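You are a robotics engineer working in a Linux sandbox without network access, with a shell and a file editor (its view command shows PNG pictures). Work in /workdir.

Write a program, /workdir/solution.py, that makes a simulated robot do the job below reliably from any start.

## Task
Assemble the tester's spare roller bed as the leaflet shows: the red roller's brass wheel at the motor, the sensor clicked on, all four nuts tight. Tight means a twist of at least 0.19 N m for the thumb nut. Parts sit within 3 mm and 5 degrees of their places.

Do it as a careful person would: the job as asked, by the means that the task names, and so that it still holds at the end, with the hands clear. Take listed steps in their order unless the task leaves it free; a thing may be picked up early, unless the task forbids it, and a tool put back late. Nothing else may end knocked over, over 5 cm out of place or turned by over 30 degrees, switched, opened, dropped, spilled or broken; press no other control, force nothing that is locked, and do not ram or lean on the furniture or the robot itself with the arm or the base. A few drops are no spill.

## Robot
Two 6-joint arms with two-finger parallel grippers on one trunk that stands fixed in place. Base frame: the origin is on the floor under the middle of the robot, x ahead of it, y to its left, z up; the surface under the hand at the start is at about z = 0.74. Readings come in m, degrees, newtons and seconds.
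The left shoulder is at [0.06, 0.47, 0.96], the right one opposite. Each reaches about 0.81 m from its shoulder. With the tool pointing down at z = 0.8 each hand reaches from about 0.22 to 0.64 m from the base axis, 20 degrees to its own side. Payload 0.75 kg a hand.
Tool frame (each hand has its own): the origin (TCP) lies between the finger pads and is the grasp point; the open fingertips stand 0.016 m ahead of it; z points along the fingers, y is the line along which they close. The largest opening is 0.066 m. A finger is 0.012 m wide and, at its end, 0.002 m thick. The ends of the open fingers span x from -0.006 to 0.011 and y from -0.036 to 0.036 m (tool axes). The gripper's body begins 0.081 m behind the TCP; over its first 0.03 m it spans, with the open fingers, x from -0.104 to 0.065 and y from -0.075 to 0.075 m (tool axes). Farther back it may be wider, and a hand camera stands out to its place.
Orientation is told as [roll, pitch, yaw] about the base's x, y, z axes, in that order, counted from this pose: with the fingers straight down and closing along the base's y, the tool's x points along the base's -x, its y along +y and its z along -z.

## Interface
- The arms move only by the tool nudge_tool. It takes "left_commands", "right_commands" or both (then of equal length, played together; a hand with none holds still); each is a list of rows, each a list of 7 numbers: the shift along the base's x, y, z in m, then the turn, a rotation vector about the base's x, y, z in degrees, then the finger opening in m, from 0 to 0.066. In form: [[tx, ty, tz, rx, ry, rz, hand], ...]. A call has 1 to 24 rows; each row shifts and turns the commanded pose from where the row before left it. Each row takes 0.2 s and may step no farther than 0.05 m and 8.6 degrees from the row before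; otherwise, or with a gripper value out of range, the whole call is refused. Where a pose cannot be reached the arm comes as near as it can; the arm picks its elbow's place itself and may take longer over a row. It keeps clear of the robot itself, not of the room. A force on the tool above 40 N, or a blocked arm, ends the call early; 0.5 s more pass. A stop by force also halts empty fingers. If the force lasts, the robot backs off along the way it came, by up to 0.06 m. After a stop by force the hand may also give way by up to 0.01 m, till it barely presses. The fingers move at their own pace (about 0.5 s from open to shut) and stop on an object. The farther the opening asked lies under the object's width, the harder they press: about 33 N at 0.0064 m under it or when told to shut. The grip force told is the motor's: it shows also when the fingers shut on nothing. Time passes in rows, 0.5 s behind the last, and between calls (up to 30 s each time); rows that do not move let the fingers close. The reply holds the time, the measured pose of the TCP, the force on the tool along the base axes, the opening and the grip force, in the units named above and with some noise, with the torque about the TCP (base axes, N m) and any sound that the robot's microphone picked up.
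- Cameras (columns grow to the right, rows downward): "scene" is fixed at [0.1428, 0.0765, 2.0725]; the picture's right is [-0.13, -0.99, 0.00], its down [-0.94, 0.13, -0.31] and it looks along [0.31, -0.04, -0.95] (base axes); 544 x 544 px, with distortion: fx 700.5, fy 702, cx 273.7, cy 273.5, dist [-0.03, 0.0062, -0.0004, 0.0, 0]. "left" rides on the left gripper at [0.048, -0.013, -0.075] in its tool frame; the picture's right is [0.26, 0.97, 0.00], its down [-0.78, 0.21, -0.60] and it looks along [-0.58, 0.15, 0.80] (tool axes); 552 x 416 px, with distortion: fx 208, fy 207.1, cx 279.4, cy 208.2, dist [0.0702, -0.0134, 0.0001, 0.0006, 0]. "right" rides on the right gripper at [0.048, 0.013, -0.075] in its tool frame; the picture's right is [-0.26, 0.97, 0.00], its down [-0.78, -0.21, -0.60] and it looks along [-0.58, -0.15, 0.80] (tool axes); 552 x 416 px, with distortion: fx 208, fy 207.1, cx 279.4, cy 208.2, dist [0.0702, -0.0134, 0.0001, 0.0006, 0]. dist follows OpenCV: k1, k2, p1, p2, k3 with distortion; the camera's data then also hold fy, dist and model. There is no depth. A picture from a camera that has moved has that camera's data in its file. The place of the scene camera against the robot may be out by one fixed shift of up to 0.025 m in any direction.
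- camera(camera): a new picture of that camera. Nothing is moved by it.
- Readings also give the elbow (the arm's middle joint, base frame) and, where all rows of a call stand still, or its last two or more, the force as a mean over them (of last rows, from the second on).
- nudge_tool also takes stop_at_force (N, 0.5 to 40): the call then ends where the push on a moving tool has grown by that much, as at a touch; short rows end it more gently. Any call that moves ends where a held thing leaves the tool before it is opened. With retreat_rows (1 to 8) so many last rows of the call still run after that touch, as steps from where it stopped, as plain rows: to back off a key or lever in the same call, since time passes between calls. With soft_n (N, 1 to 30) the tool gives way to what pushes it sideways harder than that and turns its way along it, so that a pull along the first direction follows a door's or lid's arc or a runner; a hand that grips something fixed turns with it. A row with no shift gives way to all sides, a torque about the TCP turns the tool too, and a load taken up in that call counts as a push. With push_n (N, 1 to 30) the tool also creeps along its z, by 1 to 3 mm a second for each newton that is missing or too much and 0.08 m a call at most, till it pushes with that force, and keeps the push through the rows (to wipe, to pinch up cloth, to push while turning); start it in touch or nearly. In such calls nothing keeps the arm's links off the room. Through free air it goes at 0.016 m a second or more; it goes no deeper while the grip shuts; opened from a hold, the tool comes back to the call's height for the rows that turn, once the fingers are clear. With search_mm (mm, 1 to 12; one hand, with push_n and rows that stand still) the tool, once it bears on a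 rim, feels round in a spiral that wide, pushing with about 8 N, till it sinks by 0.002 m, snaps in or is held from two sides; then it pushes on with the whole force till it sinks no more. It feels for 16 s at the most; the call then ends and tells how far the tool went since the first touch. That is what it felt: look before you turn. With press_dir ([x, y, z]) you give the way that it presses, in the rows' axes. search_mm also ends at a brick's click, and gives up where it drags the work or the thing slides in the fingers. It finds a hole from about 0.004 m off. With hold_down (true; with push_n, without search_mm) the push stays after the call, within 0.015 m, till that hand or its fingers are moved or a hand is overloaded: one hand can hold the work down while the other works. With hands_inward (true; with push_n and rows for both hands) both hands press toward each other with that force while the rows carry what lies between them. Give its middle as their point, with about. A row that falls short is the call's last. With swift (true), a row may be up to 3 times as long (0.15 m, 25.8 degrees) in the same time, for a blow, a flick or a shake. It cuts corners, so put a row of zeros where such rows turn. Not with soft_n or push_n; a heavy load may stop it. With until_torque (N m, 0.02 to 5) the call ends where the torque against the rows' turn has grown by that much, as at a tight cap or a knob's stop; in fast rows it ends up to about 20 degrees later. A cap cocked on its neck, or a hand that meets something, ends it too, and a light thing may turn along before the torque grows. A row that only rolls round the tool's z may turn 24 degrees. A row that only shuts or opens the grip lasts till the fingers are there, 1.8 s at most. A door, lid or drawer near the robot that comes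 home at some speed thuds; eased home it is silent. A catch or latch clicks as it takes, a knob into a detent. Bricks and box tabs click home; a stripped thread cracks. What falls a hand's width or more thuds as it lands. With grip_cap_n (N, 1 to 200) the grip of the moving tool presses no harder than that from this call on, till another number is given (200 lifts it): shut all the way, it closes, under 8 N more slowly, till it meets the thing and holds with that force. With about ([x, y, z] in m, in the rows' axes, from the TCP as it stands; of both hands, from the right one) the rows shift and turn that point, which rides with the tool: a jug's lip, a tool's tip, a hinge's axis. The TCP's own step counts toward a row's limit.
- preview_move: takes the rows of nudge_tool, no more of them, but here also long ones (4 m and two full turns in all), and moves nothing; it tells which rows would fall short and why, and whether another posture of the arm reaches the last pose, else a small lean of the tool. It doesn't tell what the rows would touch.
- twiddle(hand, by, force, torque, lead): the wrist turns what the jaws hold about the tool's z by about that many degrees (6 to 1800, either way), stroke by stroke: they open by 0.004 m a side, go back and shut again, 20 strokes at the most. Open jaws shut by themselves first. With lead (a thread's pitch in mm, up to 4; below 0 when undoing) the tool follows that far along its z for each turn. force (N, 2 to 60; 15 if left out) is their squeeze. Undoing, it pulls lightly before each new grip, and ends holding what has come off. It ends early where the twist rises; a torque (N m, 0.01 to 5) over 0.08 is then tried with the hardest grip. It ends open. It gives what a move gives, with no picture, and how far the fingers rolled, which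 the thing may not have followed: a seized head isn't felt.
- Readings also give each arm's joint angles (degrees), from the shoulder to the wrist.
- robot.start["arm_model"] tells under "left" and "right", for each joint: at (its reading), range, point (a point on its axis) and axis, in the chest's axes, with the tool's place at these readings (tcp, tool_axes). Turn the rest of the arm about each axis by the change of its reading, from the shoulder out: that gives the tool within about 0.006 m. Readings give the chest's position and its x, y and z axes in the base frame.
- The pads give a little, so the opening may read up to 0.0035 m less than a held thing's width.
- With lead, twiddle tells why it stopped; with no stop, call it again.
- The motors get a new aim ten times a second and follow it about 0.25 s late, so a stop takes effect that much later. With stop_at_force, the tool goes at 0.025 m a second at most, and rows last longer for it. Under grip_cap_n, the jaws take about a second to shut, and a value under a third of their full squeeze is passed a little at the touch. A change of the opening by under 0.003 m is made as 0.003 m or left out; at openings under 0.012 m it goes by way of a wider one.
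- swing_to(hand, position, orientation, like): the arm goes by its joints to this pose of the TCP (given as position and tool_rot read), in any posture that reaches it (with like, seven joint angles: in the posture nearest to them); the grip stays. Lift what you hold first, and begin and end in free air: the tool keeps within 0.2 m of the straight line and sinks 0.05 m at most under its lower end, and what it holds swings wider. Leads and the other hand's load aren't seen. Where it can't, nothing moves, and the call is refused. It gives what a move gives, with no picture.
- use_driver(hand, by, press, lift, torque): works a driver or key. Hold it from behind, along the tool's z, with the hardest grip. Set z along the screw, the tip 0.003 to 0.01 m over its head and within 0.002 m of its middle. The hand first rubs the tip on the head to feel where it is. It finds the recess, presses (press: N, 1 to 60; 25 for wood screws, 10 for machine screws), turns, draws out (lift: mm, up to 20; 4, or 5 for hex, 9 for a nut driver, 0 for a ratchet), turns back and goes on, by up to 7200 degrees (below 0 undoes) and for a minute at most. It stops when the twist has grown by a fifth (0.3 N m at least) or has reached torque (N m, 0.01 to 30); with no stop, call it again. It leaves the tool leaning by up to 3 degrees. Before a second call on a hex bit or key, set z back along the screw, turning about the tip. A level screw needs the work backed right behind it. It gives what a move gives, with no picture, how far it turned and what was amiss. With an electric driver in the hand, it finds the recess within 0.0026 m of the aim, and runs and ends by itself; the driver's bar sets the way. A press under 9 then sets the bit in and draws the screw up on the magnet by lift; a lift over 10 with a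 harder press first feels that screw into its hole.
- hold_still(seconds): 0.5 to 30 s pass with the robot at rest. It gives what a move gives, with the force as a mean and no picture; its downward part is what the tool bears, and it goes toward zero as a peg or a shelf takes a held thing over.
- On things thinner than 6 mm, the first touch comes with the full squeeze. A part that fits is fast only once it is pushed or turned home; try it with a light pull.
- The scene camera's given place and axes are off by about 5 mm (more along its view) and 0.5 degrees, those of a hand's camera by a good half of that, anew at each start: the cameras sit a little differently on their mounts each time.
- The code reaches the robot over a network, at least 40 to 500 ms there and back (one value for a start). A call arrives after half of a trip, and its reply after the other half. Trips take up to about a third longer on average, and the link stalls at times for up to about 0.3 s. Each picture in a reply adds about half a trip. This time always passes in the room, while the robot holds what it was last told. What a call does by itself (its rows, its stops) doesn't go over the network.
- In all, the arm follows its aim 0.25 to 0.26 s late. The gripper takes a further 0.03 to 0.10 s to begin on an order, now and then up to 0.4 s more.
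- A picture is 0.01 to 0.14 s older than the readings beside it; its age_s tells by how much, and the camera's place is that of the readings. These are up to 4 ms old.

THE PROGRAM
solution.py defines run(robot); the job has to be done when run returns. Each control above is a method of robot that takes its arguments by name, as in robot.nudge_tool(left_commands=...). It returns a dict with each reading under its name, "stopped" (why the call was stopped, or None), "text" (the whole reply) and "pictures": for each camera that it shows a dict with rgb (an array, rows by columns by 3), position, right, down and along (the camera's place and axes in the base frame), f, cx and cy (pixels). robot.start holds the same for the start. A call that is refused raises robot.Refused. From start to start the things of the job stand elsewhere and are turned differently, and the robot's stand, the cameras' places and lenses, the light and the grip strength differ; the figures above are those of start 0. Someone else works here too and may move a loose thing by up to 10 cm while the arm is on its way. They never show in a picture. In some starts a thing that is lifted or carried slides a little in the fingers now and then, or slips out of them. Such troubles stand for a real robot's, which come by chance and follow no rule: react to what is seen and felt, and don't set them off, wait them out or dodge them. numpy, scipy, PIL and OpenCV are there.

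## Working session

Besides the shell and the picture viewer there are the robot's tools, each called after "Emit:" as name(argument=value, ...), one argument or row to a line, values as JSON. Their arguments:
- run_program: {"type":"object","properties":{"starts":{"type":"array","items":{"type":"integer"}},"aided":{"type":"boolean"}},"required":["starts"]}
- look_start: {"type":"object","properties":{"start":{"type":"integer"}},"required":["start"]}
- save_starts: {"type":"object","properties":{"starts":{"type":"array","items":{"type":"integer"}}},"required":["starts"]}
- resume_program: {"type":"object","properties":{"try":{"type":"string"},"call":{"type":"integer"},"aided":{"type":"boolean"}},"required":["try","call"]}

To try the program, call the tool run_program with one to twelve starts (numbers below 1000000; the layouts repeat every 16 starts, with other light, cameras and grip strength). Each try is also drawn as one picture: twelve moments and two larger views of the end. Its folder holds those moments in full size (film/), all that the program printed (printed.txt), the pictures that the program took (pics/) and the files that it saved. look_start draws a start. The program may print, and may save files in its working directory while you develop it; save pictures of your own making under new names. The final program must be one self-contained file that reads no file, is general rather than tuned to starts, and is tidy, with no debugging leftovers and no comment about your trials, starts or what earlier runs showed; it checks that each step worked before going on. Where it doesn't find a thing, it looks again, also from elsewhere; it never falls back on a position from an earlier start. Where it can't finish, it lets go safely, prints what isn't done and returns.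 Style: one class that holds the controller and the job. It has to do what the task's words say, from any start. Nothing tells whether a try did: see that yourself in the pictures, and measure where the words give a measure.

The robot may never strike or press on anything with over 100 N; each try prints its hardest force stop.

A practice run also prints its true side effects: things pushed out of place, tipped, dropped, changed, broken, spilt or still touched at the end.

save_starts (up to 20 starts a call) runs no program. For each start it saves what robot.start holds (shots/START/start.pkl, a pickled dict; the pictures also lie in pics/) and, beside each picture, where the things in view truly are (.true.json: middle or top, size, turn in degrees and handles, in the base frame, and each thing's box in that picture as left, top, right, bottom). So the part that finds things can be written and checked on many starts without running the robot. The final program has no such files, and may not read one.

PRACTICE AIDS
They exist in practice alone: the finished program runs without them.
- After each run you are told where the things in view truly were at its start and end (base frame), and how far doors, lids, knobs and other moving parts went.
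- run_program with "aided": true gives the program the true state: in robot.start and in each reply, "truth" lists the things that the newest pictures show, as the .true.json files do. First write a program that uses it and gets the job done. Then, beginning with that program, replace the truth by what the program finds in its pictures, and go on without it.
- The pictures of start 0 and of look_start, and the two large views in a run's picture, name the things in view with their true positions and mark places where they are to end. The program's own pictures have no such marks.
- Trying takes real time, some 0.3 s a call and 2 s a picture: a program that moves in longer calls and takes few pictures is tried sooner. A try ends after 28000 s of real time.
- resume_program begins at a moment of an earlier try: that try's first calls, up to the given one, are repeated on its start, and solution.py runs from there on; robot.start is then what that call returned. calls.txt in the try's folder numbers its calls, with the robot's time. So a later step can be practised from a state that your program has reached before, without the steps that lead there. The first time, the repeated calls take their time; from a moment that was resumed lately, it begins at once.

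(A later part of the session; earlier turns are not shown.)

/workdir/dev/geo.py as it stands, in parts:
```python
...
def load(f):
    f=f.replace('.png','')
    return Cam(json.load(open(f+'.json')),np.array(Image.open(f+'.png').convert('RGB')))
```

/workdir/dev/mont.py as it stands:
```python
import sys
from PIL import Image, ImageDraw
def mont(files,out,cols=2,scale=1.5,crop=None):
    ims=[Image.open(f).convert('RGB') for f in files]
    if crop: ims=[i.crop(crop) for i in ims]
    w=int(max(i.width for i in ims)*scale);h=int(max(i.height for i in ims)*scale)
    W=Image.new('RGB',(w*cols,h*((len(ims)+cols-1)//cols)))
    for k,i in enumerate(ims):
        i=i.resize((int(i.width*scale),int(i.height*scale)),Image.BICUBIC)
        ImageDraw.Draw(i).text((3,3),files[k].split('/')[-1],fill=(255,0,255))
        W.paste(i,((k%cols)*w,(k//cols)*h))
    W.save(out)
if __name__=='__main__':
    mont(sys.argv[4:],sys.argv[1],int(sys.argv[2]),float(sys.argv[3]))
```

Emit:
run_program(
  starts=[2,5,14],
  aided=true,
)

```text
start 2: the program ran to its end; ended at 158 s after 126 calls; force stops 0; side effects: none; picture: runs/005_start2/film.png
truly, at the start (base frame, m): roller bed frame middle [0.43, 0.048, 0.77], turned -103.0 degrees; drive roller middle [0.549, 0.302, 0.759], turned -82.0 degrees; idle roller middle [0.528, 0.396, 0.759], turned -82.0 degrees; idle roller middle [0.535, 0.349, 0.759], turned -82.0 degrees; idle roller middle [0.548, 0.254, 0.759], turned -82.0 degrees; clamp bar middle [0.53, -0.235, 0.758], turned -90.0 degrees; clamp bar middle [0.58, -0.235, 0.758], turned -90.0 degrees; speed sensor middle [0.455, -0.335, 0.756], turned -90.0 degrees; thumb nut middle [0.465, -0.133, 0.751], turned 90.0 degrees; thumb nut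 middle [0.443, -0.185, 0.751], turned 90.0 degrees; thumb nut middle [0.467, -0.268, 0.751], turned 48.0 degrees; thumb nut middle [0.303, -0.337, 0.747], turned -54.0 degrees; clamp tray middle [0.51, -0.235, 0.746], turned -90.0 degrees; roller tray middle [0.538, 0.324, 0.748], turned -82.0 degrees
truly, at the end (base frame, m): roller bed frame middle [0.43, 0.048, 0.77], turned -103.0 degrees; drive roller middle [0.549, 0.302, 0.759], turned -82.0 degrees; idle roller middle [0.528, 0.396, 0.759], turned -82.0 degrees; idle roller middle [0.535, 0.349, 0.759], turned -82.0 degrees; idle roller middle [0.548, 0.254, 0.759], turned -82.0 degrees; clamp bar middle [0.53, -0.235, 0.758], turned -90.0 degrees; clamp bar middle [0.58, -0.235, 0.758], turned -90.0 degrees; speed sensor middle [0.455, -0.335, 0.756], turned -90.0 degrees; thumb nut middle [0.465, -0.133, 0.751], turned 90.0 degrees; thumb nut middle [0.443, -0.185, 0.751], turned 90.0 degrees; thumb nut middle [0.467, -0.268, 0.751], turned 48.0 degrees; thumb nut middle [0.303, -0.337, 0.747], turned -54.0 degrees; playmat middle [0.486, 0.562, 0.76], its own corners [[0.415, 0.656, 0.745], [0.433, 0.478, 0.746], [0.558, 0.467, 0.778], [0.546, 0.656, 0.745]], 29% lying open; mat tray middle [0.485, 0.565, 0.757], turned -90.0 degrees; roller tray middle [0.538, 0.324, 0.748], turned -82.0 degrees; clamp tray middle [0.51, -0.235, 0.746], turned -90.0 degrees
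 0.1 q [52.3, 37.6, 0.0, 63.9, 6.1, 75.1, -22.9] None 126.0
go [ 0.3271 -0.0304  0.8815] right [0.332, -0.0304, 0.8915] [-0.1, 0.8, 61.0] F [7.7, 10.8, -1.8] T [0.25, -0.05, -0.01] g 0.066 0.0 q [58.3, 37.1, 0.0, 66.9, -0.2, 76.8, -2.7] None 128.1
go [ 0.3457 -0.0119  0.8918] right [0.3475, -0.0164, 0.9011] [-9.8, -6.8, 48.8] F [-3.9, -4.2, -1.6] T [-0.19, 0.2, -0.09] g 0.066 0.0 q [61.7, 37.0, 0.0, 65.8, -11.5, 73.1, 16.5] None 130.2
go [ 0.3825 -0.0488  0.8751] right [0.3887, -0.0522, 0.8936] [8.7, 6.2, 35.0] F [-9.1, -10.7, -0.5] T [0.06, -0.17, -0.04] g 0.066 0.0 q [48.1, 43.0, 0.0, 56.3, 9.9, 84.8, 12.3] None 132.5
go [ 0.432  -0.029   0.8501] right [0.4255, -0.0289, 0.849] [17.2, 6.4, 24.8] F [-10.6, -8.9, 1.2] T [-0.21, 0.13, 0.06] g 0.066 0.1 q [44.1, 52.9, 0.0, 47.6, 18.6, 80.2, 16.9] None 134.6
go [ 0.4537 -0.041   0.8581] right [0.4487, -0.0416, 0.8421] [6.2, -16.3, 9.8] F [9.8, 11.7, -3.9] T [-0.13, 0.18, -0.06] g 0.066 0.0 q [49.7, 41.5, 0.0, 70.5, -7.0, 51.6, 42.5] None 137.1
go [0.407  0.0219 0.8504] right [0.407, 0.0237, 0.8636] [9.0, -13.6, -2.8] F [-7.9, -11.8, 0.8] T [0.14, -0.19, 0.04] g 0.066 0.1 q [57.2, 47.0, 0.0, 55.6, -7.9, 63.0, 61.7] None 139.2
go [0.3554 0.0436 0.9137] right [0.3552, 0.0457, 0.9239] [4.9, -20.2, -15.6] F [-5.6, -10.5, -0.6] T [0.12, 0.07, 0.03] g 0.066 0.0 q [66.5, 48.6, 0.0, 42.0, -19.3, 81.9, 82.7] None 141.6
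go [ 0.3628 -0.0092  0.9146] right [0.3664, -0.0081, 0.9155] [8.2, -2.5, -28.4] F [8.5, 13.4, -0.2] T [-0.2, 0.06, -0.02] g 0.066 0.1 q [57.1, 37.4, 0.0, 62.0, -1.8, 72.2, 85.6] None 143.9
go [0.3226 0.0085 0.9002] right [0.3233, 0.011, 0.9016] [20.0, -14.9, -43.4] F [5.8, 13.2, -1.4] T [-0.16, 0.14, -0.08] g 0.066 0.1 q [68.7, 33.2, 0.0, 75.2, -23.9, 59.8, 119.4] None 146.2
go [ 0.3258 -0.0427  0.8585] right [0.3266, -0.0424, 0.8755] [-12.8, -6.3, -52.8] F [-7.4, -11.1, -1.2] T [0.11, -0.16, -0.01] g 0.066 0.1 q [58.5, 46.3, 0.0, 54.3, -1.1, 93.6, 112.0] None 148.8
go [0.327  0.0443 0.8549] right [0.3284, 0.0421, 0.8511] [1.1, 7.4, -67.0] F [-2.7, -5.9, 0.5] T [-0.27, 0.08, 0.07] g 0.066 0.0 q [60.5, 49.1, 0.0, 52.9, 5.5, 72.7, 126.1] None 151.2
go [0.3464 0.0363 0.8736] right [0.3483, 0.0364, 0.8553] [8.4, 8.7, -79.5] F [8.8, 15.3, -1.6] T [-0.18, 0.19, -0.04] g 0.066 0.1 q [60.7, 44.5, 0.0, 61.4, -1.0, 62.1, 141.2] None 153.3
go [ 0.3  -0.45  1.  ] right [0.3006, -0.4431, 1.0168] [1.8, 3.0, 0.2] F [2.6, 0.8, -2.9] T [0.12, -0.19, -0.02] g 0.066 0.1 q [4.6, -19.5, 0.0, 118.4, 2.1, 84.1, 4.2] None 158.2

start 5: the program ran to its end; ended at 131 s after 126 calls; force stops 0; side effects: none; picture: runs/005_start5/film.png
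truly, at the start (base frame, m): roller bed frame middle [0.417, 0.027, 0.77], turned 178.0 degrees; drive roller middle [0.554, 0.239, 0.759], turned -89.0 degrees; idle roller middle [0.545, 0.334, 0.759], turned -89.0 degrees; idle roller middle [0.546, 0.286, 0.759], turned -89.0 degrees; idle roller middle [0.547, 0.19, 0.759], turned -89.0 degrees; clamp bar middle [0.524, -0.264, 0.758], turned 97.0 degrees; clamp bar middle [0.58, -0.285, 0.758], turned -90.0 degrees; speed sensor middle [0.455, -0.385, 0.756], turned -90.0 degrees; thumb nut middle [0.465, -0.183, 0.751], turned 90.0 degrees; thumb nut middle [0.443, -0.235, 0.751], turned 90.0 degrees; thumb nut middle [0.448, -0.332, 0.751], turned -92.0 degrees; thumb nut middle [0.363, -0.344, 0.747], turned -167.0 degrees; roller tray middle [0.546, 0.261, 0.748], turned -89.0 degrees; clamp tray middle [0.51, -0.285, 0.746], turned -90.0 degrees
truly, at the end (base frame, m): roller bed frame middle [0.417, 0.027, 0.77], turned 178.0 degrees; drive roller middle [0.554, 0.239, 0.759], turned -89.0 degrees; idle roller middle [0.545, 0.334, 0.759], turned -89.0 degrees; idle roller middle [0.546, 0.286, 0.759], turned -89.0 degrees; idle roller middle [0.547, 0.19, 0.759], turned -89.0 degrees; clamp bar middle [0.524, -0.264, 0.758], turned 97.0 degrees; clamp bar middle [0.58, -0.285, 0.758], turned -90.0 degrees; speed sensor middle [0.455, -0.385, 0.756], turned -90.0 degrees; thumb nut middle [0.465, -0.183, 0.751], turned 90.0 degrees; thumb nut middle [0.443, -0.235, 0.751], turned 90.0 degrees; thumb nut middle [0.448, -0.332, 0.751], turned -92.0 degrees; thumb nut middle [0.363, -0.344, 0.747], turned -167.0 degrees; playmat middle [0.486, 0.512, 0.76], its own corners [[0.415, 0.606, 0.745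], [0.432, 0.429, 0.746], [0.558, 0.417, 0.778], [0.546, 0.606, 0.745]], 29% lying open; mat tray middle [0.485, 0.515, 0.757], turned -90.0 degrees; clamp tray middle [0.51, -0.285, 0.746], turned -90.0 degrees; roller tray middle [0.546, 0.261, 0.748], turned -89.0 degrees
6, 0.0, 44.0, -6.3, 86.4, -15.6] None 104.8
go [0.3236 0.0296 0.9033] right [0.3255, 0.0294, 0.9046] [-10.0, -18.8, 63.3] F [5.6, 13.8, -0.9] T [-0.09, 0.11, -0.03] g 0.066 0.0 q [65.8, 33.5, 0.0, 73.2, -13.1, 55.7, 9.9] None 106.7
go [ 0.428  -0.0328  0.8905] right [0.4304, -0.0349, 0.9011] [-13.1, -1.1, 48.9] F [-10.2, -13.5, -1.4] T [0.1, 0.03, -0.04] g 0.066 0.1 q [54.1, 50.8, 0.0, 40.7, -13.1, 88.7, 5.6] None 108.7
go [ 0.3891 -0.0014  0.8835] right [0.3913, -0.0017, 0.8805] [10.6, -6.5, 35.3] F [11.2, 14.9, -2.6] T [-0.19, 0.01, 0.04] g 0.066 0.1 q [51.9, 43.0, 0.0, 59.2, 8.9, 68.9, 13.4] None 110.8
go [ 0.4437 -0.016   0.8582] right [0.4456, -0.0157, 0.8699] [-2.0, -9.6, 23.4] F [-11.3, -14.6, -0.4] T [0.21, -0.02, 0.06] g 0.066 0.0 q [51.8, 51.3, 0.0, 45.2, -6.5, 76.1, 29.7] None 112.4
go [ 0.4293 -0.0659  0.8429] right [0.433, -0.0672, 0.841] [-12.2, -8.9, 11.0] F [11.5, 14.1, -3.9] T [0.24, -0.01, 0.06] g 0.066 0.1 q [52.6, 48.2, 0.0, 57.6, -15.4, 76.4, 46.5] None 114.1
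go [ 0.3637 -0.0093  0.9035] right [0.3644, -0.0069, 0.9026] [-9.1, -30.5, -0.1] F [5.3, 12.9, -3.2] T [0.18, 0.06, 0.1] g 0.066 0.1 q [67.6, 41.7, 0.0, 62.1, -32.7, 75.8, 78.2] None 115.9
go [ 0.3698 -0.0135  0.871 ] right [0.373, -0.0145, 0.8846] [-6.4, -9.1, -15.4] F [-7.9, -14.7, -1.5] T [0.14, -0.17, 0.05] g 0.066 0.1 q [59.2, 49.2, 0.0, 46.5, -10.4, 88.1, 75.8] None 117.8
go [ 0.3636 -0.0049  0.8488] right [0.3667, -0.0046, 0.8657] [-3.6, -10.2, -28.6] F [1.1, 1.7, 2.2] T [-0.14, 0.13, -0.06] g 0.066 0.2 q [60.3, 51.1, 0.0, 46.6, -10.3, 85.8, 90.2] None 119.3
go [ 0.311  -0.0711  0.8662] right [0.3108, -0.0723, 0.8544] [-11.4, -0.6, -40.9] F [6.5, 11.9, -2.0] T [-0.24, 0.02, 0.04] g 0.066 0.0 q [57.3, 37.7, 0.0, 73.9, 1.1, 79.7, 97.9] None 121.0
go [ 0.3552 -0.0515  0.8988] right [0.3556, -0.0537, 0.8848] [0.6, 7.2, -53.9] F [9.8, 11.3, -1.6] T [-0.18, 0.07, 0.08] g 0.066 0.1 q [52.0, 33.8, 0.0, 74.4, 7.3, 69.4, 103.4] None 122.7
go [0.3297 0.0882 0.8885] right [0.3269, 0.0863, 0.8834] [16.5, 8.8, -65.8] F [-6.7, -14.5, 0.2] T [0.1, 0.03, -0.03] g 0.066 0.1 q [65.9, 46.7, 0.0, 52.9, -5.1, 62.4, 134.6] None 125.0
go [ 0.3141 -0.0514  0.8815] right [0.3139, -0.0508, 0.8703] [-1.9, -0.9, -79.7] F [7.5, 11.6, -3.2] T [0.12, -0.16, 0.05] g 0.066 0.0 q [58.5, 33.8, 0.0, 77.0, 0.9, 71.1, 137.8] None 127.0
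go [ 0.3  -0.45  1.  ] right [0.2992, -0.4506, 0.9986] [0.3, 1.3, -0.5] F [3.0, 0.0, -2.1] T [-0.08, -0.23, 0.0] g 0.066 0.0 q [4.3, -20.4, 0.0, 122.6, 0.4, 79.1, 4.7] None 130.8

start 14: the program ran to its end; ended at 110 s after 126 calls; force stops 0; side effects: none; picture: runs/005_start14/film.png
truly, at the start (base frame, m): roller bed frame middle [0.459, -0.05, 0.77], turned -7.0 degrees; drive roller middle [0.55, 0.204, 0.759], turned -80.0 degrees; idle roller middle [0.525, 0.297, 0.759], turned -80.0 degrees; idle roller middle [0.534, 0.25, 0.759], turned -80.0 degrees; idle roller middle [0.55, 0.156, 0.759], turned -80.0 degrees; clamp bar middle [0.527, -0.367, 0.758], turned 79.0 degrees; clamp bar middle [0.606, -0.388, 0.758], turned 78.0 degrees; speed sensor middle [0.455, -0.435, 0.756], turned -90.0 degrees; thumb nut middle [0.465, -0.233, 0.751], turned 90.0 degrees; thumb nut middle [0.443, -0.285, 0.751], turned 90.0 degrees; thumb nut middle [0.428, -0.328, 0.751], turned 90.0 degrees; thumb nut middle [0.386, -0.398, 0.747], turned 30.0 degrees; clamp tray middle [0.51, -0.335, 0.746], turned -90.0 degrees
truly, at the end (base frame, m): roller bed frame middle [0.459, -0.05, 0.77], turned -7.0 degrees; drive roller middle [0.55, 0.204, 0.759], turned -80.0 degrees; idle roller middle [0.525, 0.297, 0.759], turned -80.0 degrees; idle roller middle [0.534, 0.25, 0.759], turned -80.0 degrees; idle roller middle [0.55, 0.156, 0.759], turned -80.0 degrees; clamp bar middle [0.527, -0.367, 0.758], turned 79.0 degrees; clamp bar middle [0.606, -0.388, 0.758], turned 78.0 degrees; speed sensor middle [0.455, -0.435, 0.756], turned -90.0 degrees; thumb nut middle [0.465, -0.233, 0.751], turned 90.0 degrees; thumb nut middle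 [0.443, -0.285, 0.751], turned 90.0 degrees; thumb nut middle [0.428, -0.328, 0.751], turned 90.0 degrees; thumb nut middle [0.386, -0.398, 0.747], turned 30.0 degrees; playmat middle [0.486, 0.462, 0.76], its own corners [[0.415, 0.556, 0.745], [0.433, 0.378, 0.746], [0.558, 0.367, 0.778], [0.546, 0.556, 0.745]], 29% lying open; mat tray middle [0.485, 0.465, 0.757], turned -90.0 degrees; red plug middle [0.295, 0.682, 0.746], turned 0.0 degrees; clamp tray middle [0.51, -0.335, 0.746], turned -90.0 degrees
 41.7, 0.0, 65.8, -11.8, 75.0, -27.2] None 88.2
go [ 0.4571 -0.034   0.9033] right [0.4562, -0.0387, 0.8838] [-0.1, -15.5, 62.5] F [1.7, 1.8, -5.4] T [-0.24, 0.06, 0.07] g 0.0661 0.0 q [46.0, 41.2, 0.0, 62.3, 4.8, 61.7, -18.3] None 89.9
go [ 0.4315 -0.11    0.8611] right [0.4325, -0.1021, 0.8764] [4.7, 1.9, 49.6] F [7.0, 6.3, -1.3] T [0.13, -0.15, 0.01] g 0.0661 0.0 q [42.9, 40.7, 0.0, 63.4, 4.5, 78.4, -7.7] None 91.4
go [ 0.3754 -0.0617  0.8736] right [0.3749, -0.0639, 0.8691] [4.2, -12.4, 36.0] F [8.4, 10.3, -2.1] T [-0.18, 0.09, 0.03] g 0.0661 0.1 q [51.9, 29.1, 0.0, 86.4, 0.9, 51.4, 15.0] None 93.0
go [0.4184 0.0077 0.8884] right [0.4203, 0.004, 0.889] [5.0, -7.2, 23.2] F [-10.3, -13.0, -2.7] T [0.0, -0.15, 0.02] g 0.0661 0.1 q [52.5, 49.3, 0.0, 45.3, 0.9, 76.8, 28.8] None 94.3
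go [ 0.4478 -0.0417  0.8736] right [0.4487, -0.0424, 0.8763] [5.0, 0.7, 10.6] F [-12.5, -12.7, -1.3] T [0.11, -0.19, 0.03] g 0.0661 0.0 q [46.2, 51.0, 0.0, 44.2, 4.5, 82.4, 35.0] None 95.7
go [ 0.4373 -0.0747  0.8787] right [0.4364, -0.0746, 0.8691] [-1.1, 6.9, -2.1] F [14.0, 15.3, -1.5] T [0.22, -0.08, -0.03] g 0.0661 0.1 q [44.8, 49.8, 0.0, 48.0, 4.3, 87.8, 46.5] None 97.0
go [ 0.4139 -0.0262  0.8417] right [0.4134, -0.0319, 0.8319] [9.7, 1.2, -15.0] F [11.0, 13.0, -3.0] T [-0.13, 0.03, 0.05] g 0.0661 0.1 q [49.2, 44.5, 0.0, 65.8, 6.1, 61.7, 61.8] None 98.3
go [ 0.4465 -0.0287  0.9101] right [0.4466, -0.0332, 0.9025] [8.0, -12.6, -29.2] F [-3.7, -5.3, -3.3] T [0.18, -0.01, 0.03] g 0.0661 0.1 q [52.3, 43.9, 0.0, 53.7, -11.6, 72.7, 83.1] None 99.7
go [ 0.4057 -0.0563  0.9195] right [0.4062, -0.0561, 0.9122] [6.8, -4.0, -41.1] F [9.5, 12.7, -2.0] T [0.09, -0.16, 0.04] g 0.0661 0.0 q [51.7, 35.5, 0.0, 66.1, -4.5, 71.9, 93.6] None 101.0
go [ 0.4941 -0.12    0.8482] right [0.4939, -0.1209, 0.8552] [17.1, 2.2, -54.0] F [-1.1, -0.5, 2.7] T [-0.08, -0.03, 0.02] g 0.0661 0.1 q [38.3, 35.9, 0.0, 78.2, 1.9, 48.8, 91.6] None 102.9
go [0.431  0.0003 0.8562] right [0.4298, -0.0033, 0.8581] [4.6, 14.8, -66.6] F [-10.2, -10.8, 0.6] T [0.08, -0.23, -0.03] g 0.0661 0.1 q [47.8, 48.9, 0.0, 53.1, 12.4, 68.1, 111.2] None 104.6
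go [ 0.4037 -0.1044  0.856 ] right [0.4054, -0.1064, 0.8518] [11.3, -15.6, -81.5] F [7.8, 10.1, -4.3] T [0.24, -0.05, 0.08] g 0.0661 0.1 q [53.9, 38.0, 0.0, 75.3, -20.0, 70.8, 141.2] None 106.5
go [ 0.3  -0.45  1.  ] right [0.2981, -0.4515, 1.0056] [-0.6, 0.0, 0.0] F [0.8, -0.2, -4.8] T [-0.05, -0.17, -0.01] g 0.0661 0.0 q [4.9, -21.8, 0.0, 122.4, -0.6, 79.5, 5.0] None 109.8
```

```bash
cd /workdir; head -8 runs/005_start2/printed.txt | cut -c1-600; cat > dev/kin.py <<'EOF'
import numpy as np
from scipy.spatial.transform import Rotation as Rot
R0=np.diag([-1.,1,-1])
def rot_of(rpy): return Rot.from_euler('xyz',rpy,degrees=True).as_matrix()@R0
J=[0,1,3,4,5,6]
class Kin:
    def __init__(s,start,h):
        m=start['arm_model'][h]; o=np.array([0,0,0.96])
        s.at=np.radians(np.array(m['at'])[J]); s.pt=np.array(m['point'])[J]+o; s.ax=np.array(m['axis'])[J]; s.ax/=np.linalg.norm(s.ax,axis=1)[:,None]
        s.tcp=np.array(m['tcp'])+o; u,_,vt=np.linalg.svd(np.array(m['tool_axes']).T); s.R=u@vt
    def fk(s,q,jac=False):
        R=np.eye(3);t=np.zeros(3);A=[];P=[]
        for k in range(6):
            A.append(R@s.ax[k]);P.append(R@s.pt[k]+t)
            Rk=Rot.from_rotvec(s.ax[k]*(q[k]-s.at[k])).as_matrix()
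            t=t+R@(s.pt[k]-Rk@s.pt[k]); R=R@Rk
        p=R@s.tcp+t
        if jac:
            A=np.array(A);P=np.array(P)
            return p,R@s.R,np.vstack([np.cross(A,p-P).T,A.T])
        return p,R@s.R
    def ik(s,p,R,q):
        q=q.copy()
        for i in range(50):
            p1,R1,Jm=s.fk(q,True); e=np.r_[p-p1,Rot.from_matrix(R@R1.T).as_rotvec()]
            if np.abs(e).max()<1e-7: break
            d=np.linalg.solve(Jm.T@Jm+1e-6*np.eye(6),Jm.T@e); q+=d*min(1,0.3/np.abs(d).max())
        return q
EOF
python3 - <<'EOF'
import sys,pickle,re; sys.path.insert(0,'dev')
from kin import *
np.set_printoptions(precision=2,suppress=True,linewidth=200)
SH={'left':np.array([0.06,0.47,0.96]),'right':np.array([0.06,-0.47,0.96])}
def rv(a): return Rot.from_rotvec(a,degrees=True).as_matrix()
for st in (2,14):
  s=pickle.load(open(f'shots/{st}/start.pkl','rb')); log=pickle.load(open(f'runs/005_start{st}/log.pkl','rb'))
  c=np.array([o for o in log[0][1]['truth'] if 'frame' in o['name']][0]['centre']); rng=np.random.default_rng(1); i=1
  for h,sg in (('left',1),('right',-1)):
    K=Kin(s,h); qp=None
    for yaw in np.r_[np.linspace(0,-150,12),np.linspace(-140,80,18)]*sg:
        for k in range(1000):
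            p=c+[rng.uniform(-0.11,0.06),rng.uniform(-0.1,0.1),0]; p[2]=rng.uniform(0.84,0.92)
            R=rv(np.r_[rng.normal(0,9,2),0])@rot_of([0,0,yaw])
            if np.linalg.norm(p-0.2*R[:,2]-SH[h])<0.585: break
        l=log[i][2]; i+=1
        q=np.radians(np.array(l[h+'_joint angles'])[J]); pf,Rf=K.fk(q)
        qc=K.ik(p,R,q)
        if qp is not None and h=='right' and i%1==0 and i<48: print(st,h,'fkerr',(pf-l[h+'_position'])*1e3,'dq',np.degrees(qc-qp),'lag',np.degrees(qc-q))
        qp=q
EOF
```

```text
go [ 0.3  -0.5   1.05] right [0.3022, -0.4997, 1.0518] [0.6, 0.2, 0.0] F [6.6, 0.4, 2.3] T [-0.12, -0.19, -0.03] g 0.066 0.0 q [-7.5, -21.5, 0.0, 113.3, 0.6, 88.6, -7.6] None 3.4
go [0.3  0.45 1.  ] left [0.303, 0.448, 1.0045] [-0.5, 0.3, 0.2] F [7.9, -0.1, 2.3] T [0.03, -0.04, -0.04] g 0.066 0.0 q [4.8, -20.6, 0.0, 121.6, 0.6, 79.2, 4.8] None 6.5
left hand would fall short: row 1 (row 1: the arm is stretched; short by 0.253 m and 0.0 degrees; no clear posture reaches the last pose from here)
go [0.407  0.1381 0.8515] left [0.4017, 0.1423, 0.8548] [-11.7, 8.2, -0.7] F [-7.7, 6.3, -0.2] T [-0.05, -0.22, 0.03] g 0.066 0.0 q [37.9, 30.5, 0.0, 87.4, 16.1, 62.5, 30.4] None 10.9
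go [0.392  0.1135 0.8727] left [0.3878, 0.115, 0.8749] [2.1, 3.6, -13.6] F [-8.9, 9.5, -0.2] T [-0.17, -0.11, -0.02] g 0.066 0.0 q [47.2, 33.7, 0.0, 76.3, 0.3, 74.2, 33.4] None 13.0
go [0.4481 0.0556 0.8664] left [0.4433, 0.0611, 0.8664] [0.2, -3.7, -27.0] F [-10.1, 10.4, -0.2] T [-0.03, 0.1, 0.0] g 0.066 0.1 q [47.4, 45.4, 0.0, 56.7, -1.5, 74.6, 20.8] None 15.1
go [ 0.3971 -0.0252  0.8722] left [0.3953, -0.0242, 0.8694] [-3.9, -5.8, -40.6] F [-11.3, 14.9, -0.7] T [-0.1, -0.2, 0.01] g 0.066 0.1 q [55.0, 53.0, 0.0, 41.8, 2.4, 78.7, 13.9] None 17.3
go [0.4432 0.0562 0.8622] left [0.4433, 0.055, 0.8633] [-1.5, 2.5, -54.2] F [3.6, -3.4, 2.1] T [-0.19, -0.1, 0.05] g 0.066 0.0 q [46.9, 53.2, 0.0, 42.4, 1.2, 87.2, -7.5] None 19.6
2 right fkerr [-0.21  0.34 -0.13] dq [ 3.84  5.25 -2.79 -4.16 -2.18 -9.07] lag [ 0.04  0.75 -1.29 -0.26  0.52 -0.17]
2 right fkerr [0.39 0.3  0.27] dq [  2.22  -8.82  19.13  -1.89 -14.7   -8.73] lag [ 0.42 -0.82 -0.57 -0.69  0.4   0.27]
2 right fkerr [ 0.08 -0.07  0.22] dq [ -8.06  -3.     2.9    9.22 -13.76 -24.55] lag [ 0.34 -0.8  -0.8  -0.38  0.34  0.35]
2 right fkerr [-0.07 -0.   -0.04] dq [  8.72  14.58 -29.07  10.    -3.11  -8.84] lag [ 0.22  0.48 -1.57 -0.9   0.49  0.46]
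2 right fkerr [ 0.41 -0.32 -0.02] dq [ -4.47  -5.01  13.77 -17.03  28.12 -13.31] lag [ 0.43 -0.91 -1.03 -1.13  0.92  0.29]
2 right fkerr [-0.13 -0.09 -0.64] dq [ -0.68   0.81 -11.36  13.73 -15.29 -17.93] lag [ 0.22  0.01 -0.66 -0.97 -0.79  0.57]
2 right fkerr [-0.21  0.11 -0.11] dq [  3.74 -13.83  17.59 -21.69   3.29  -3.92] lag [ 0.74 -1.83  0.79 -1.89 -0.61  1.28]
2 right fkerr [0.19 0.14 0.06] dq [  5.34  10.    -5.9   -3.94 -20.01  -3.85] lag [ 0.84 -0.   -0.1  -2.34 -1.31  1.95]
2 right fkerr [0.5  0.01 0.67] dq [-21.12   4.48 -11.27  23.    22.56 -43.41] lag [ 0.68 -1.02  1.83 -0.3  -2.44  0.09]
2 right fkerr [0.08 0.16 0.05] dq [ 17.22  -2.49   5.26 -25.08  -0.99   8.52] lag [ 0.12 -2.29  1.66 -1.38 -1.89  1.02]
2 right fkerr [ 0.02 -0.37 -0.09] dq [ -2.62 -17.45  17.68  14.95  -4.71 -19.05] lag [ 0.28 -0.25  1.38  0.45 -1.21 -0.45]
2 right fkerr [-0.41  0.15  0.21] dq [  7.47   3.19  -0.97 -11.09 -20.83  21.6 ] lag [ 0.57  1.49  0.13 -0.29 -1.13  0.5 ]
2 right fkerr [0.1  0.06 0.68] dq [-12.95  10.99 -14.86  22.13  13.07  -7.84] lag [-0.35 -0.21  0.34  0.93  0.57 -1.14]
2 right fkerr [-0.01  0.48  0.01] dq [  1.02   4.08  -0.29 -25.03   7.04  19.72] lag [-0.48 -0.72  1.31  0.27 -0.46 -0.38]
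2 right fkerr [-0.03  0.15  0.52] dq [ 13.82  -7.73   7.64 -18.62  -2.87  32.1 ] lag [-0.68 -3.23  2.64  0.28 -0.97  0.4 ]
14 right fkerr [ 0.18  0.18 -0.11] dq [ 17.61 -18.4   31.41 -25.7  -20.58  10.81] lag [-0.09 -1.2  -0.49  0.1   0.52 -0.09]
14 right fkerr [ 0.1  -0.53  0.11] dq [-11.63  -7.71   8.54  20.84  -2.27 -32.84] lag [ 0.17 -0.91 -0.36  0.34  0.63 -0.04]
14 right fkerr [-0.11 -0.22 -0.01] dq [  5.4   13.08 -23.16  -0.    27.59  -7.58] lag [-0.    0.68 -1.36 -0.2   0.89 -0.38]
14 right fkerr [ 0.35 -0.57  0.32] dq [ -6.91   3.94  -2.89  -6.82 -10.85 -19.79] lag [ 0.39  0.14 -0.69 -0.82 -0.25  0.61]
14 right fkerr [-0.18  0.09 -0.51] dq [  7.09   9.6   -6.99   8.29 -25.3   -9.45] lag [ 0.19  0.4  -1.79 -0.71  0.2   0.85]
14 right fkerr [ 0.54 -0.32  0.21] dq [ 4.74 -5.72 -2.74 -5.56 34.35 -6.02] lag [ 0.44 -1.22 -1.04 -1.06  0.65  0.48]
14 right fkerr [ 0.25  0.04 -0.45] dq [  3.44 -27.33  45.51 -23.91 -40.23   3.68] lag [ 0.44  0.27  1.61 -1.31 -1.43  2.08]
14 right fkerr [-0.33 -0.02 -0.2 ] dq [-13.27  21.83 -32.04  31.85  25.3  -42.15] lag [ 0.23  1.33  0.46 -0.75 -0.9   0.05]
14 right fkerr [ 0.53 -0.1   0.43] dq [ -5.57   4.73 -11.64   1.94  -3.67 -19.55] lag [ 0.43 -0.47  0.56 -0.56 -0.87  0.45]
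14 right fkerr [ 0.24 -0.53 -0.14] dq [ 14.18  -8.76  16.58 -24.6   11.73   6.01] lag [ 0.38 -1.96  1.58 -1.2  -0.27  1.31]
14 right fkerr [-0.35  0.08 -0.34] dq [  0.37  12.91 -21.31 -13.21 -13.6   -8.74] lag [ 0.17 -1.29  1.99 -1.51 -1.6   1.76]
14 right fkerr [-0.18  0.13 -0.31] dq [ -4.63 -17.61  35.25  20.59   9.18   1.4 ] lag [ 0.37 -1.61  1.05 -0.61 -0.32  1.  ]
14 right fkerr [-0.11 -0.16 -0.2 ] dq [  2.9    3.51 -12.69  -3.48   1.46  17.01] lag [ 0.5   0.21 -0.09 -0.88 -0.44  0.91]
14 right fkerr [ 0.29 -0.25 -0.57] dq [  1.53  -4.47  12.85  10.09 -20.75  10.86] lag [ 0.43 -1.37  0.65 -0.21 -0.85  0.86]
14 right fkerr [0.22 0.15 0.24] dq [  3.33   5.23 -23.36  -7.36  12.04  19.91] lag [ 0.13  0.63 -1.46 -0.46  0.94  0.41]
```

```bash
cd /workdir; python3 - <<'EOF'
import sys,pickle,re; sys.path.insert(0,'dev')
from kin import *
np.set_printoptions(precision=2,suppress=True,linewidth=200)
SH={'left':np.array([0.06,0.47,0.96]),'right':np.array([0.06,-0.47,0.96])}
def rv(a): return Rot.from_rotvec(a,degrees=True).as_matrix()
for st in (2,14):
  s=pickle.load(open(f'shots/{st}/start.pkl','rb')); log=pickle.load(open(f'runs/005_start{st}/log.pkl','rb'))
  c=np.array([o for o in log[0][1]['truth'] if 'frame' in o['name']][0]['centre']); rng=np.random.default_rng(1); i=1
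  for h,sg in (('left',1),('right',-1)):
    K=Kin(s,h); qp=None; pp=None
    for yaw in np.r_[np.linspace(0,-150,12),np.linspace(-140,80,18)]*sg:
        for k in range(1000):
            p=c+[rng.uniform(-0.11,0.06),rng.uniform(-0.1,0.1),0]; p[2]=rng.uniform(0.84,0.92)
            R=rv(np.r_[rng.normal(0,9,2),0])@rot_of([0,0,yaw])
            if np.linalg.norm(p-0.2*R[:,2]-SH[h])<0.585: break
        l=log[i][2]; i+=1
        q=np.radians(np.array(l[h+'_joint angles'])[J]); pf,Rf=K.fk(q)
        pm=np.array(l[h+'_position']); Rm=rot_of(l[h+'_tool_rot'])
        if qp is not None and h=='left' and i<22:
            qc=K.ik(p,R,q)
            print(st,h,'err',(p-pm)*1e3,Rot.from_matrix(R@Rm.T).as_rotvec(degrees=True),'dq',np.degrees(qc-qp),'lag',np.degrees(qc-q))
        qp=q; pp=p;Rp=R;pmp=pm;Rmp=Rm
EOF
```

```text
2 left err [ 4.17 -1.46 -2.16] [ 0.39 -0.36  0.01] dq [  9.25   4.09 -12.29 -16.38  12.04   3.16] lag [-0.05  0.89 -1.19 -0.58  0.34  0.16]
2 left err [ 4.8  -5.47 -0.02] [ 0.05 -0.96 -0.26] dq [  0.45  13.01 -22.09  -2.58   0.93 -12.55] lag [ 0.25  1.31 -2.49 -0.78  0.53  0.05]
2 left err [ 1.79 -0.99  2.85] [-0.3  -0.47 -0.09] dq [  7.64   7.53 -15.24   3.68   3.97  -7.01] lag [ 0.04 -0.07 -0.34 -0.22 -0.13 -0.11]
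2 left err [-0.09  1.25 -1.15] [ 0.76 -0.71 -0.4 ] dq [ -7.85  -0.08   1.35  -2.28   8.03 -21.35] lag [ 0.25 -0.28  0.75 -1.08 -0.47  0.05]
2 left err [ 3.7   0.7  11.43] [-0.35 -1.45 -0.46] dq [10.03 -8.89 11.41 -6.36 13.32 -3.9 ] lag [ 0.03 -1.09 -0.29 -1.06  0.32 -0.3 ]
2 left err [ 2.63 -2.58  8.45] [-1.23 -1.74 -0.59] dq [  0.45 -11.32  21.03   4.09 -27.56 -13.41] lag [ 0.25 -1.22  0.43 -0.81 -1.16 -0.11]
2 left err [ 2.45 -4.31 -1.89] [-0.75 -1.82 -0.21] dq [-14.16  10.54 -17.47   5.11  -3.21 -29.82] lag [ 0.34 -0.26  0.93 -0.69 -2.51  0.08]
2 left err [ 0.95 -0.49  3.53] [-0.53 -1.9  -0.67] dq [ 3.55 -1.63  5.4  -4.56 10.17 -9.1 ] lag [ 0.35 -1.53  1.8  -1.06 -2.03 -0.1 ]
2 left err [ 4.79 -1.64  9.42] [-1.74 -2.66  0.13] dq [ -7.64 -13.23  11.65   4.54 -18.64 -23.78] lag [-0.04 -1.73  1.45 -0.16 -2.84 -0.28]
2 left err [ 0.71 -2.66  6.89] [-1.72 -2.09  0.3 ] dq [ 15.07 -11.59  20.33   0.67  -9.51  -0.15] lag [ 0.37 -1.69  1.43 -0.53 -2.41  0.55]
2 left err [ 1.99 -3.93 -1.2 ] [-1.59 -1.42  0.08] dq [ -4.49   0.13  -2.18   4.34  -2.97 -20.03] lag [ 0.11 -0.37  1.12  0.34 -2.87 -0.53]
2 left err [ 3.98 -3.06 -1.68] [-0.82 -1.59  0.18] dq [ -1.96  10.48 -12.36 -16.14  15.28  14.15] lag [ 0.14 -0.12  0.34 -0.54 -1.92  0.55]
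2 left err [ 1.49 -2.08  8.25] [-1.48 -2.65  0.42] dq [-3.32 -5.19  2.52  0.42 -9.12  9.85] lag [ 0.38 -1.99  1.82 -0.78 -2.72  1.05]
2 left err [ 1.64 -6.1   5.83] [-1.78 -2.19  0.13] dq [  2.67  -2.6   14.02  16.48 -11.9    8.45] lag [ 0.47 -1.2   0.92 -0.02 -2.6   0.05]
2 left err [ 5.06 -4.75 -0.43] [-0.28 -1.38  0.14] dq [  8.66  14.4  -24.76  -5.87  12.69  25.86] lag [ 0.16  0.7  -1.36 -0.87 -0.51  0.56]
2 left err [ 4.11 -0.37  7.33] [-1.15 -1.96  0.36] dq [ -2.6  -18.26  27.19   2.55 -21.53   6.71] lag [-0.   -1.46  0.99 -0.75 -1.83  0.31]
2 left err [ 3.61 -2.94 -0.83] [ 0.2  -1.33 -0.28] dq [ -5.74  10.31 -23.86  -9.98  30.73  13.54] lag [ 0.36  0.41 -0.76 -0.98 -0.47  0.24]
2 left err [3.14 0.06 0.85] [ 0.05 -1.32  0.1 ] dq [ 16.68  11.89 -24.55  -7.84   6.67  29.88] lag [ 0.18 -0.21  0.25 -1.14 -0.63  0.28]
2 left err [ 1.56 -2.32 12.2 ] [-1.15 -1.64 -0.2 ] dq [-11.37  -9.9   20.1   13.25 -20.63  -0.76] lag [ 0.23 -1.5   0.4  -0.45 -0.83 -0.06]
14 left err [ 4.21 -2.26 13.69] [-0.68 -1.07  0.42] dq [13.19 -5.66  1.23 -7.37 -1.14  1.66] lag [-0.01 -0.56 -1.57 -0.67  0.86  0.56]
14 left err [ 3.19 -4.53  0.4 ] [-0.16 -0.38  0.02] dq [ -4.1    1.75  -6.43   3.3    0.43 -17.81] lag [ 0.1   1.25 -2.33 -0.3   0.63  0.29]
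14 left err [ 2.74 -0.9  -5.67] [ 0.82 -0.21 -0.07] dq [ -2.65   5.04  -0.54   1.94   2.51 -16.96] lag [ 0.05  1.54 -1.84 -0.76  0.81  0.34]
14 left err [ 4.71 -3.37 13.43] [-0.96 -2.36 -0.11] dq [ 4.65 -1.67  1.56 -3.73 -5.07 -8.56] lag [ 0.25 -1.17 -0.44 -1.43 -0.57  0.34]
14 left err [ 3.59 -3.16  0.37] [ 0.44 -1.89 -0.07] dq [ -3.63   1.52 -10.69 -19.92   9.22 -13.21] lag [ 0.57  0.52 -0.99 -1.82 -0.38  0.69]
14 left err [ 2.85 -1.85 -2.55] [ 0.24 -1.47  0.15] dq [ 7.18  1.07  0.57 -4.13  0.44 -5.91] lag [ 0.38  0.47 -0.13 -1.43 -0.76  0.89]
14 left err [ 1.52 -4.95 12.71] [-1.5  -2.44  0.59] dq [ -7.48 -12.05  26.65  23.89 -25.65 -29.12] lag [ 0.62 -1.75  0.95 -0.91 -2.25  0.98]
14 left err [ 4.1  -4.76 14.26] [-1.61 -2.95 -0.25] dq [  2.68  -2.62  -5.44 -13.39  14.09  -4.24] lag [ 0.48 -1.72  0.36 -1.29 -1.71  0.46]
14 left err [ -3.03   3.01 -14.07] [ 1.15  0.77 -0.02] dq [ -5.25  14.11 -25.78   7.18   4.58 -19.67] lag [ 0.15  0.31  2.02 -0.22 -0.92 -0.07]
14 left err [-0.6   1.66  0.85] [ 0.14 -0.35  0.3 ] dq [ 10.87  -7.85  23.7    5.45 -24.96  -9.06] lag [ 0.07 -0.55  0.8  -0.55 -0.46  0.54]
14 left err [ -2.22   1.37 -14.79] [ 1.58 -0.66  0.23] dq [  1.62   3.64  -8.84 -21.84  20.22  -2.95] lag [ 0.62  1.04  0.86 -1.54 -0.88  1.15]
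14 left err [ 1.97 -0.67 13.25] [-1.16 -0.76  0.58] dq [-9.15 -1.15  2.27  1.12 -3.36  0.8 ] lag [-0.15 -1.45  0.27  0.22 -0.26  0.3 ]
14 left err [2.43 0.1  1.12] [-0.92  0.33  1.06] dq [ 9.66 -0.66  5.37  3.65 -7.48 22.05] lag [-0.44 -0.36  0.47  0.75 -0.78  0.35]
14 left err [ 0.93  0.34 12.41] [-1.29 -0.26  0.54] dq [-6.39 -8.16  7.44 -0.28  0.14  7.72] lag [-0.29 -1.56  0.44  0.62 -0.06  0.02]
14 left err [ 0.67 -0.42 -0.36] [-0.73  0.59  0.61] dq [  1.23   8.8  -18.36  -1.13  14.9   14.8 ] lag [-0.37 -0.1   0.24  0.87 -0.4   0.2 ]
14 left err [ 1.5   0.74 10.41] [-2.45  0.11  0.79] dq [ -3.48 -16.57  26.78   7.25 -18.4    7.93] lag [-0.78 -1.77  1.28  1.75 -1.3  -0.67]
14 left err [ 0.92 -0.29 -0.42] [-1.22  0.7   0.79] dq [  0.32  14.81 -20.34   2.67  19.21  14.31] lag [-0.58 -0.29  0.66  1.37 -0.89 -0.09]
14 left err [ 3.39 -0.58 14.82] [-2.78 -0.62  0.18] dq [  2.66  -9.52  15.82  -5.55 -27.95  17.48] lag [-0.64 -2.32  1.72  1.25 -2.15 -0.72]
14 left err [-1.84  1.2  -2.15] [-0.08  0.4   0.4 ] dq [  5.34  -7.59  14.22 -21.35 -10.8   31.18] lag [ 0.04 -0.09  0.52  0.35 -0.2   0.38]
```

```bash
cd /workdir; P=runs/005_start14/pics; ls $P/*left.png | wc -l; python3 dev/mont.py pics/a.png 3 1.2 $(ls $P/*left.png | sed -n '2p;6p;10p;14p;20p;28p') $(ls $P/*right.png | sed -n '3p;9p;25p')
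```

```text
31
```

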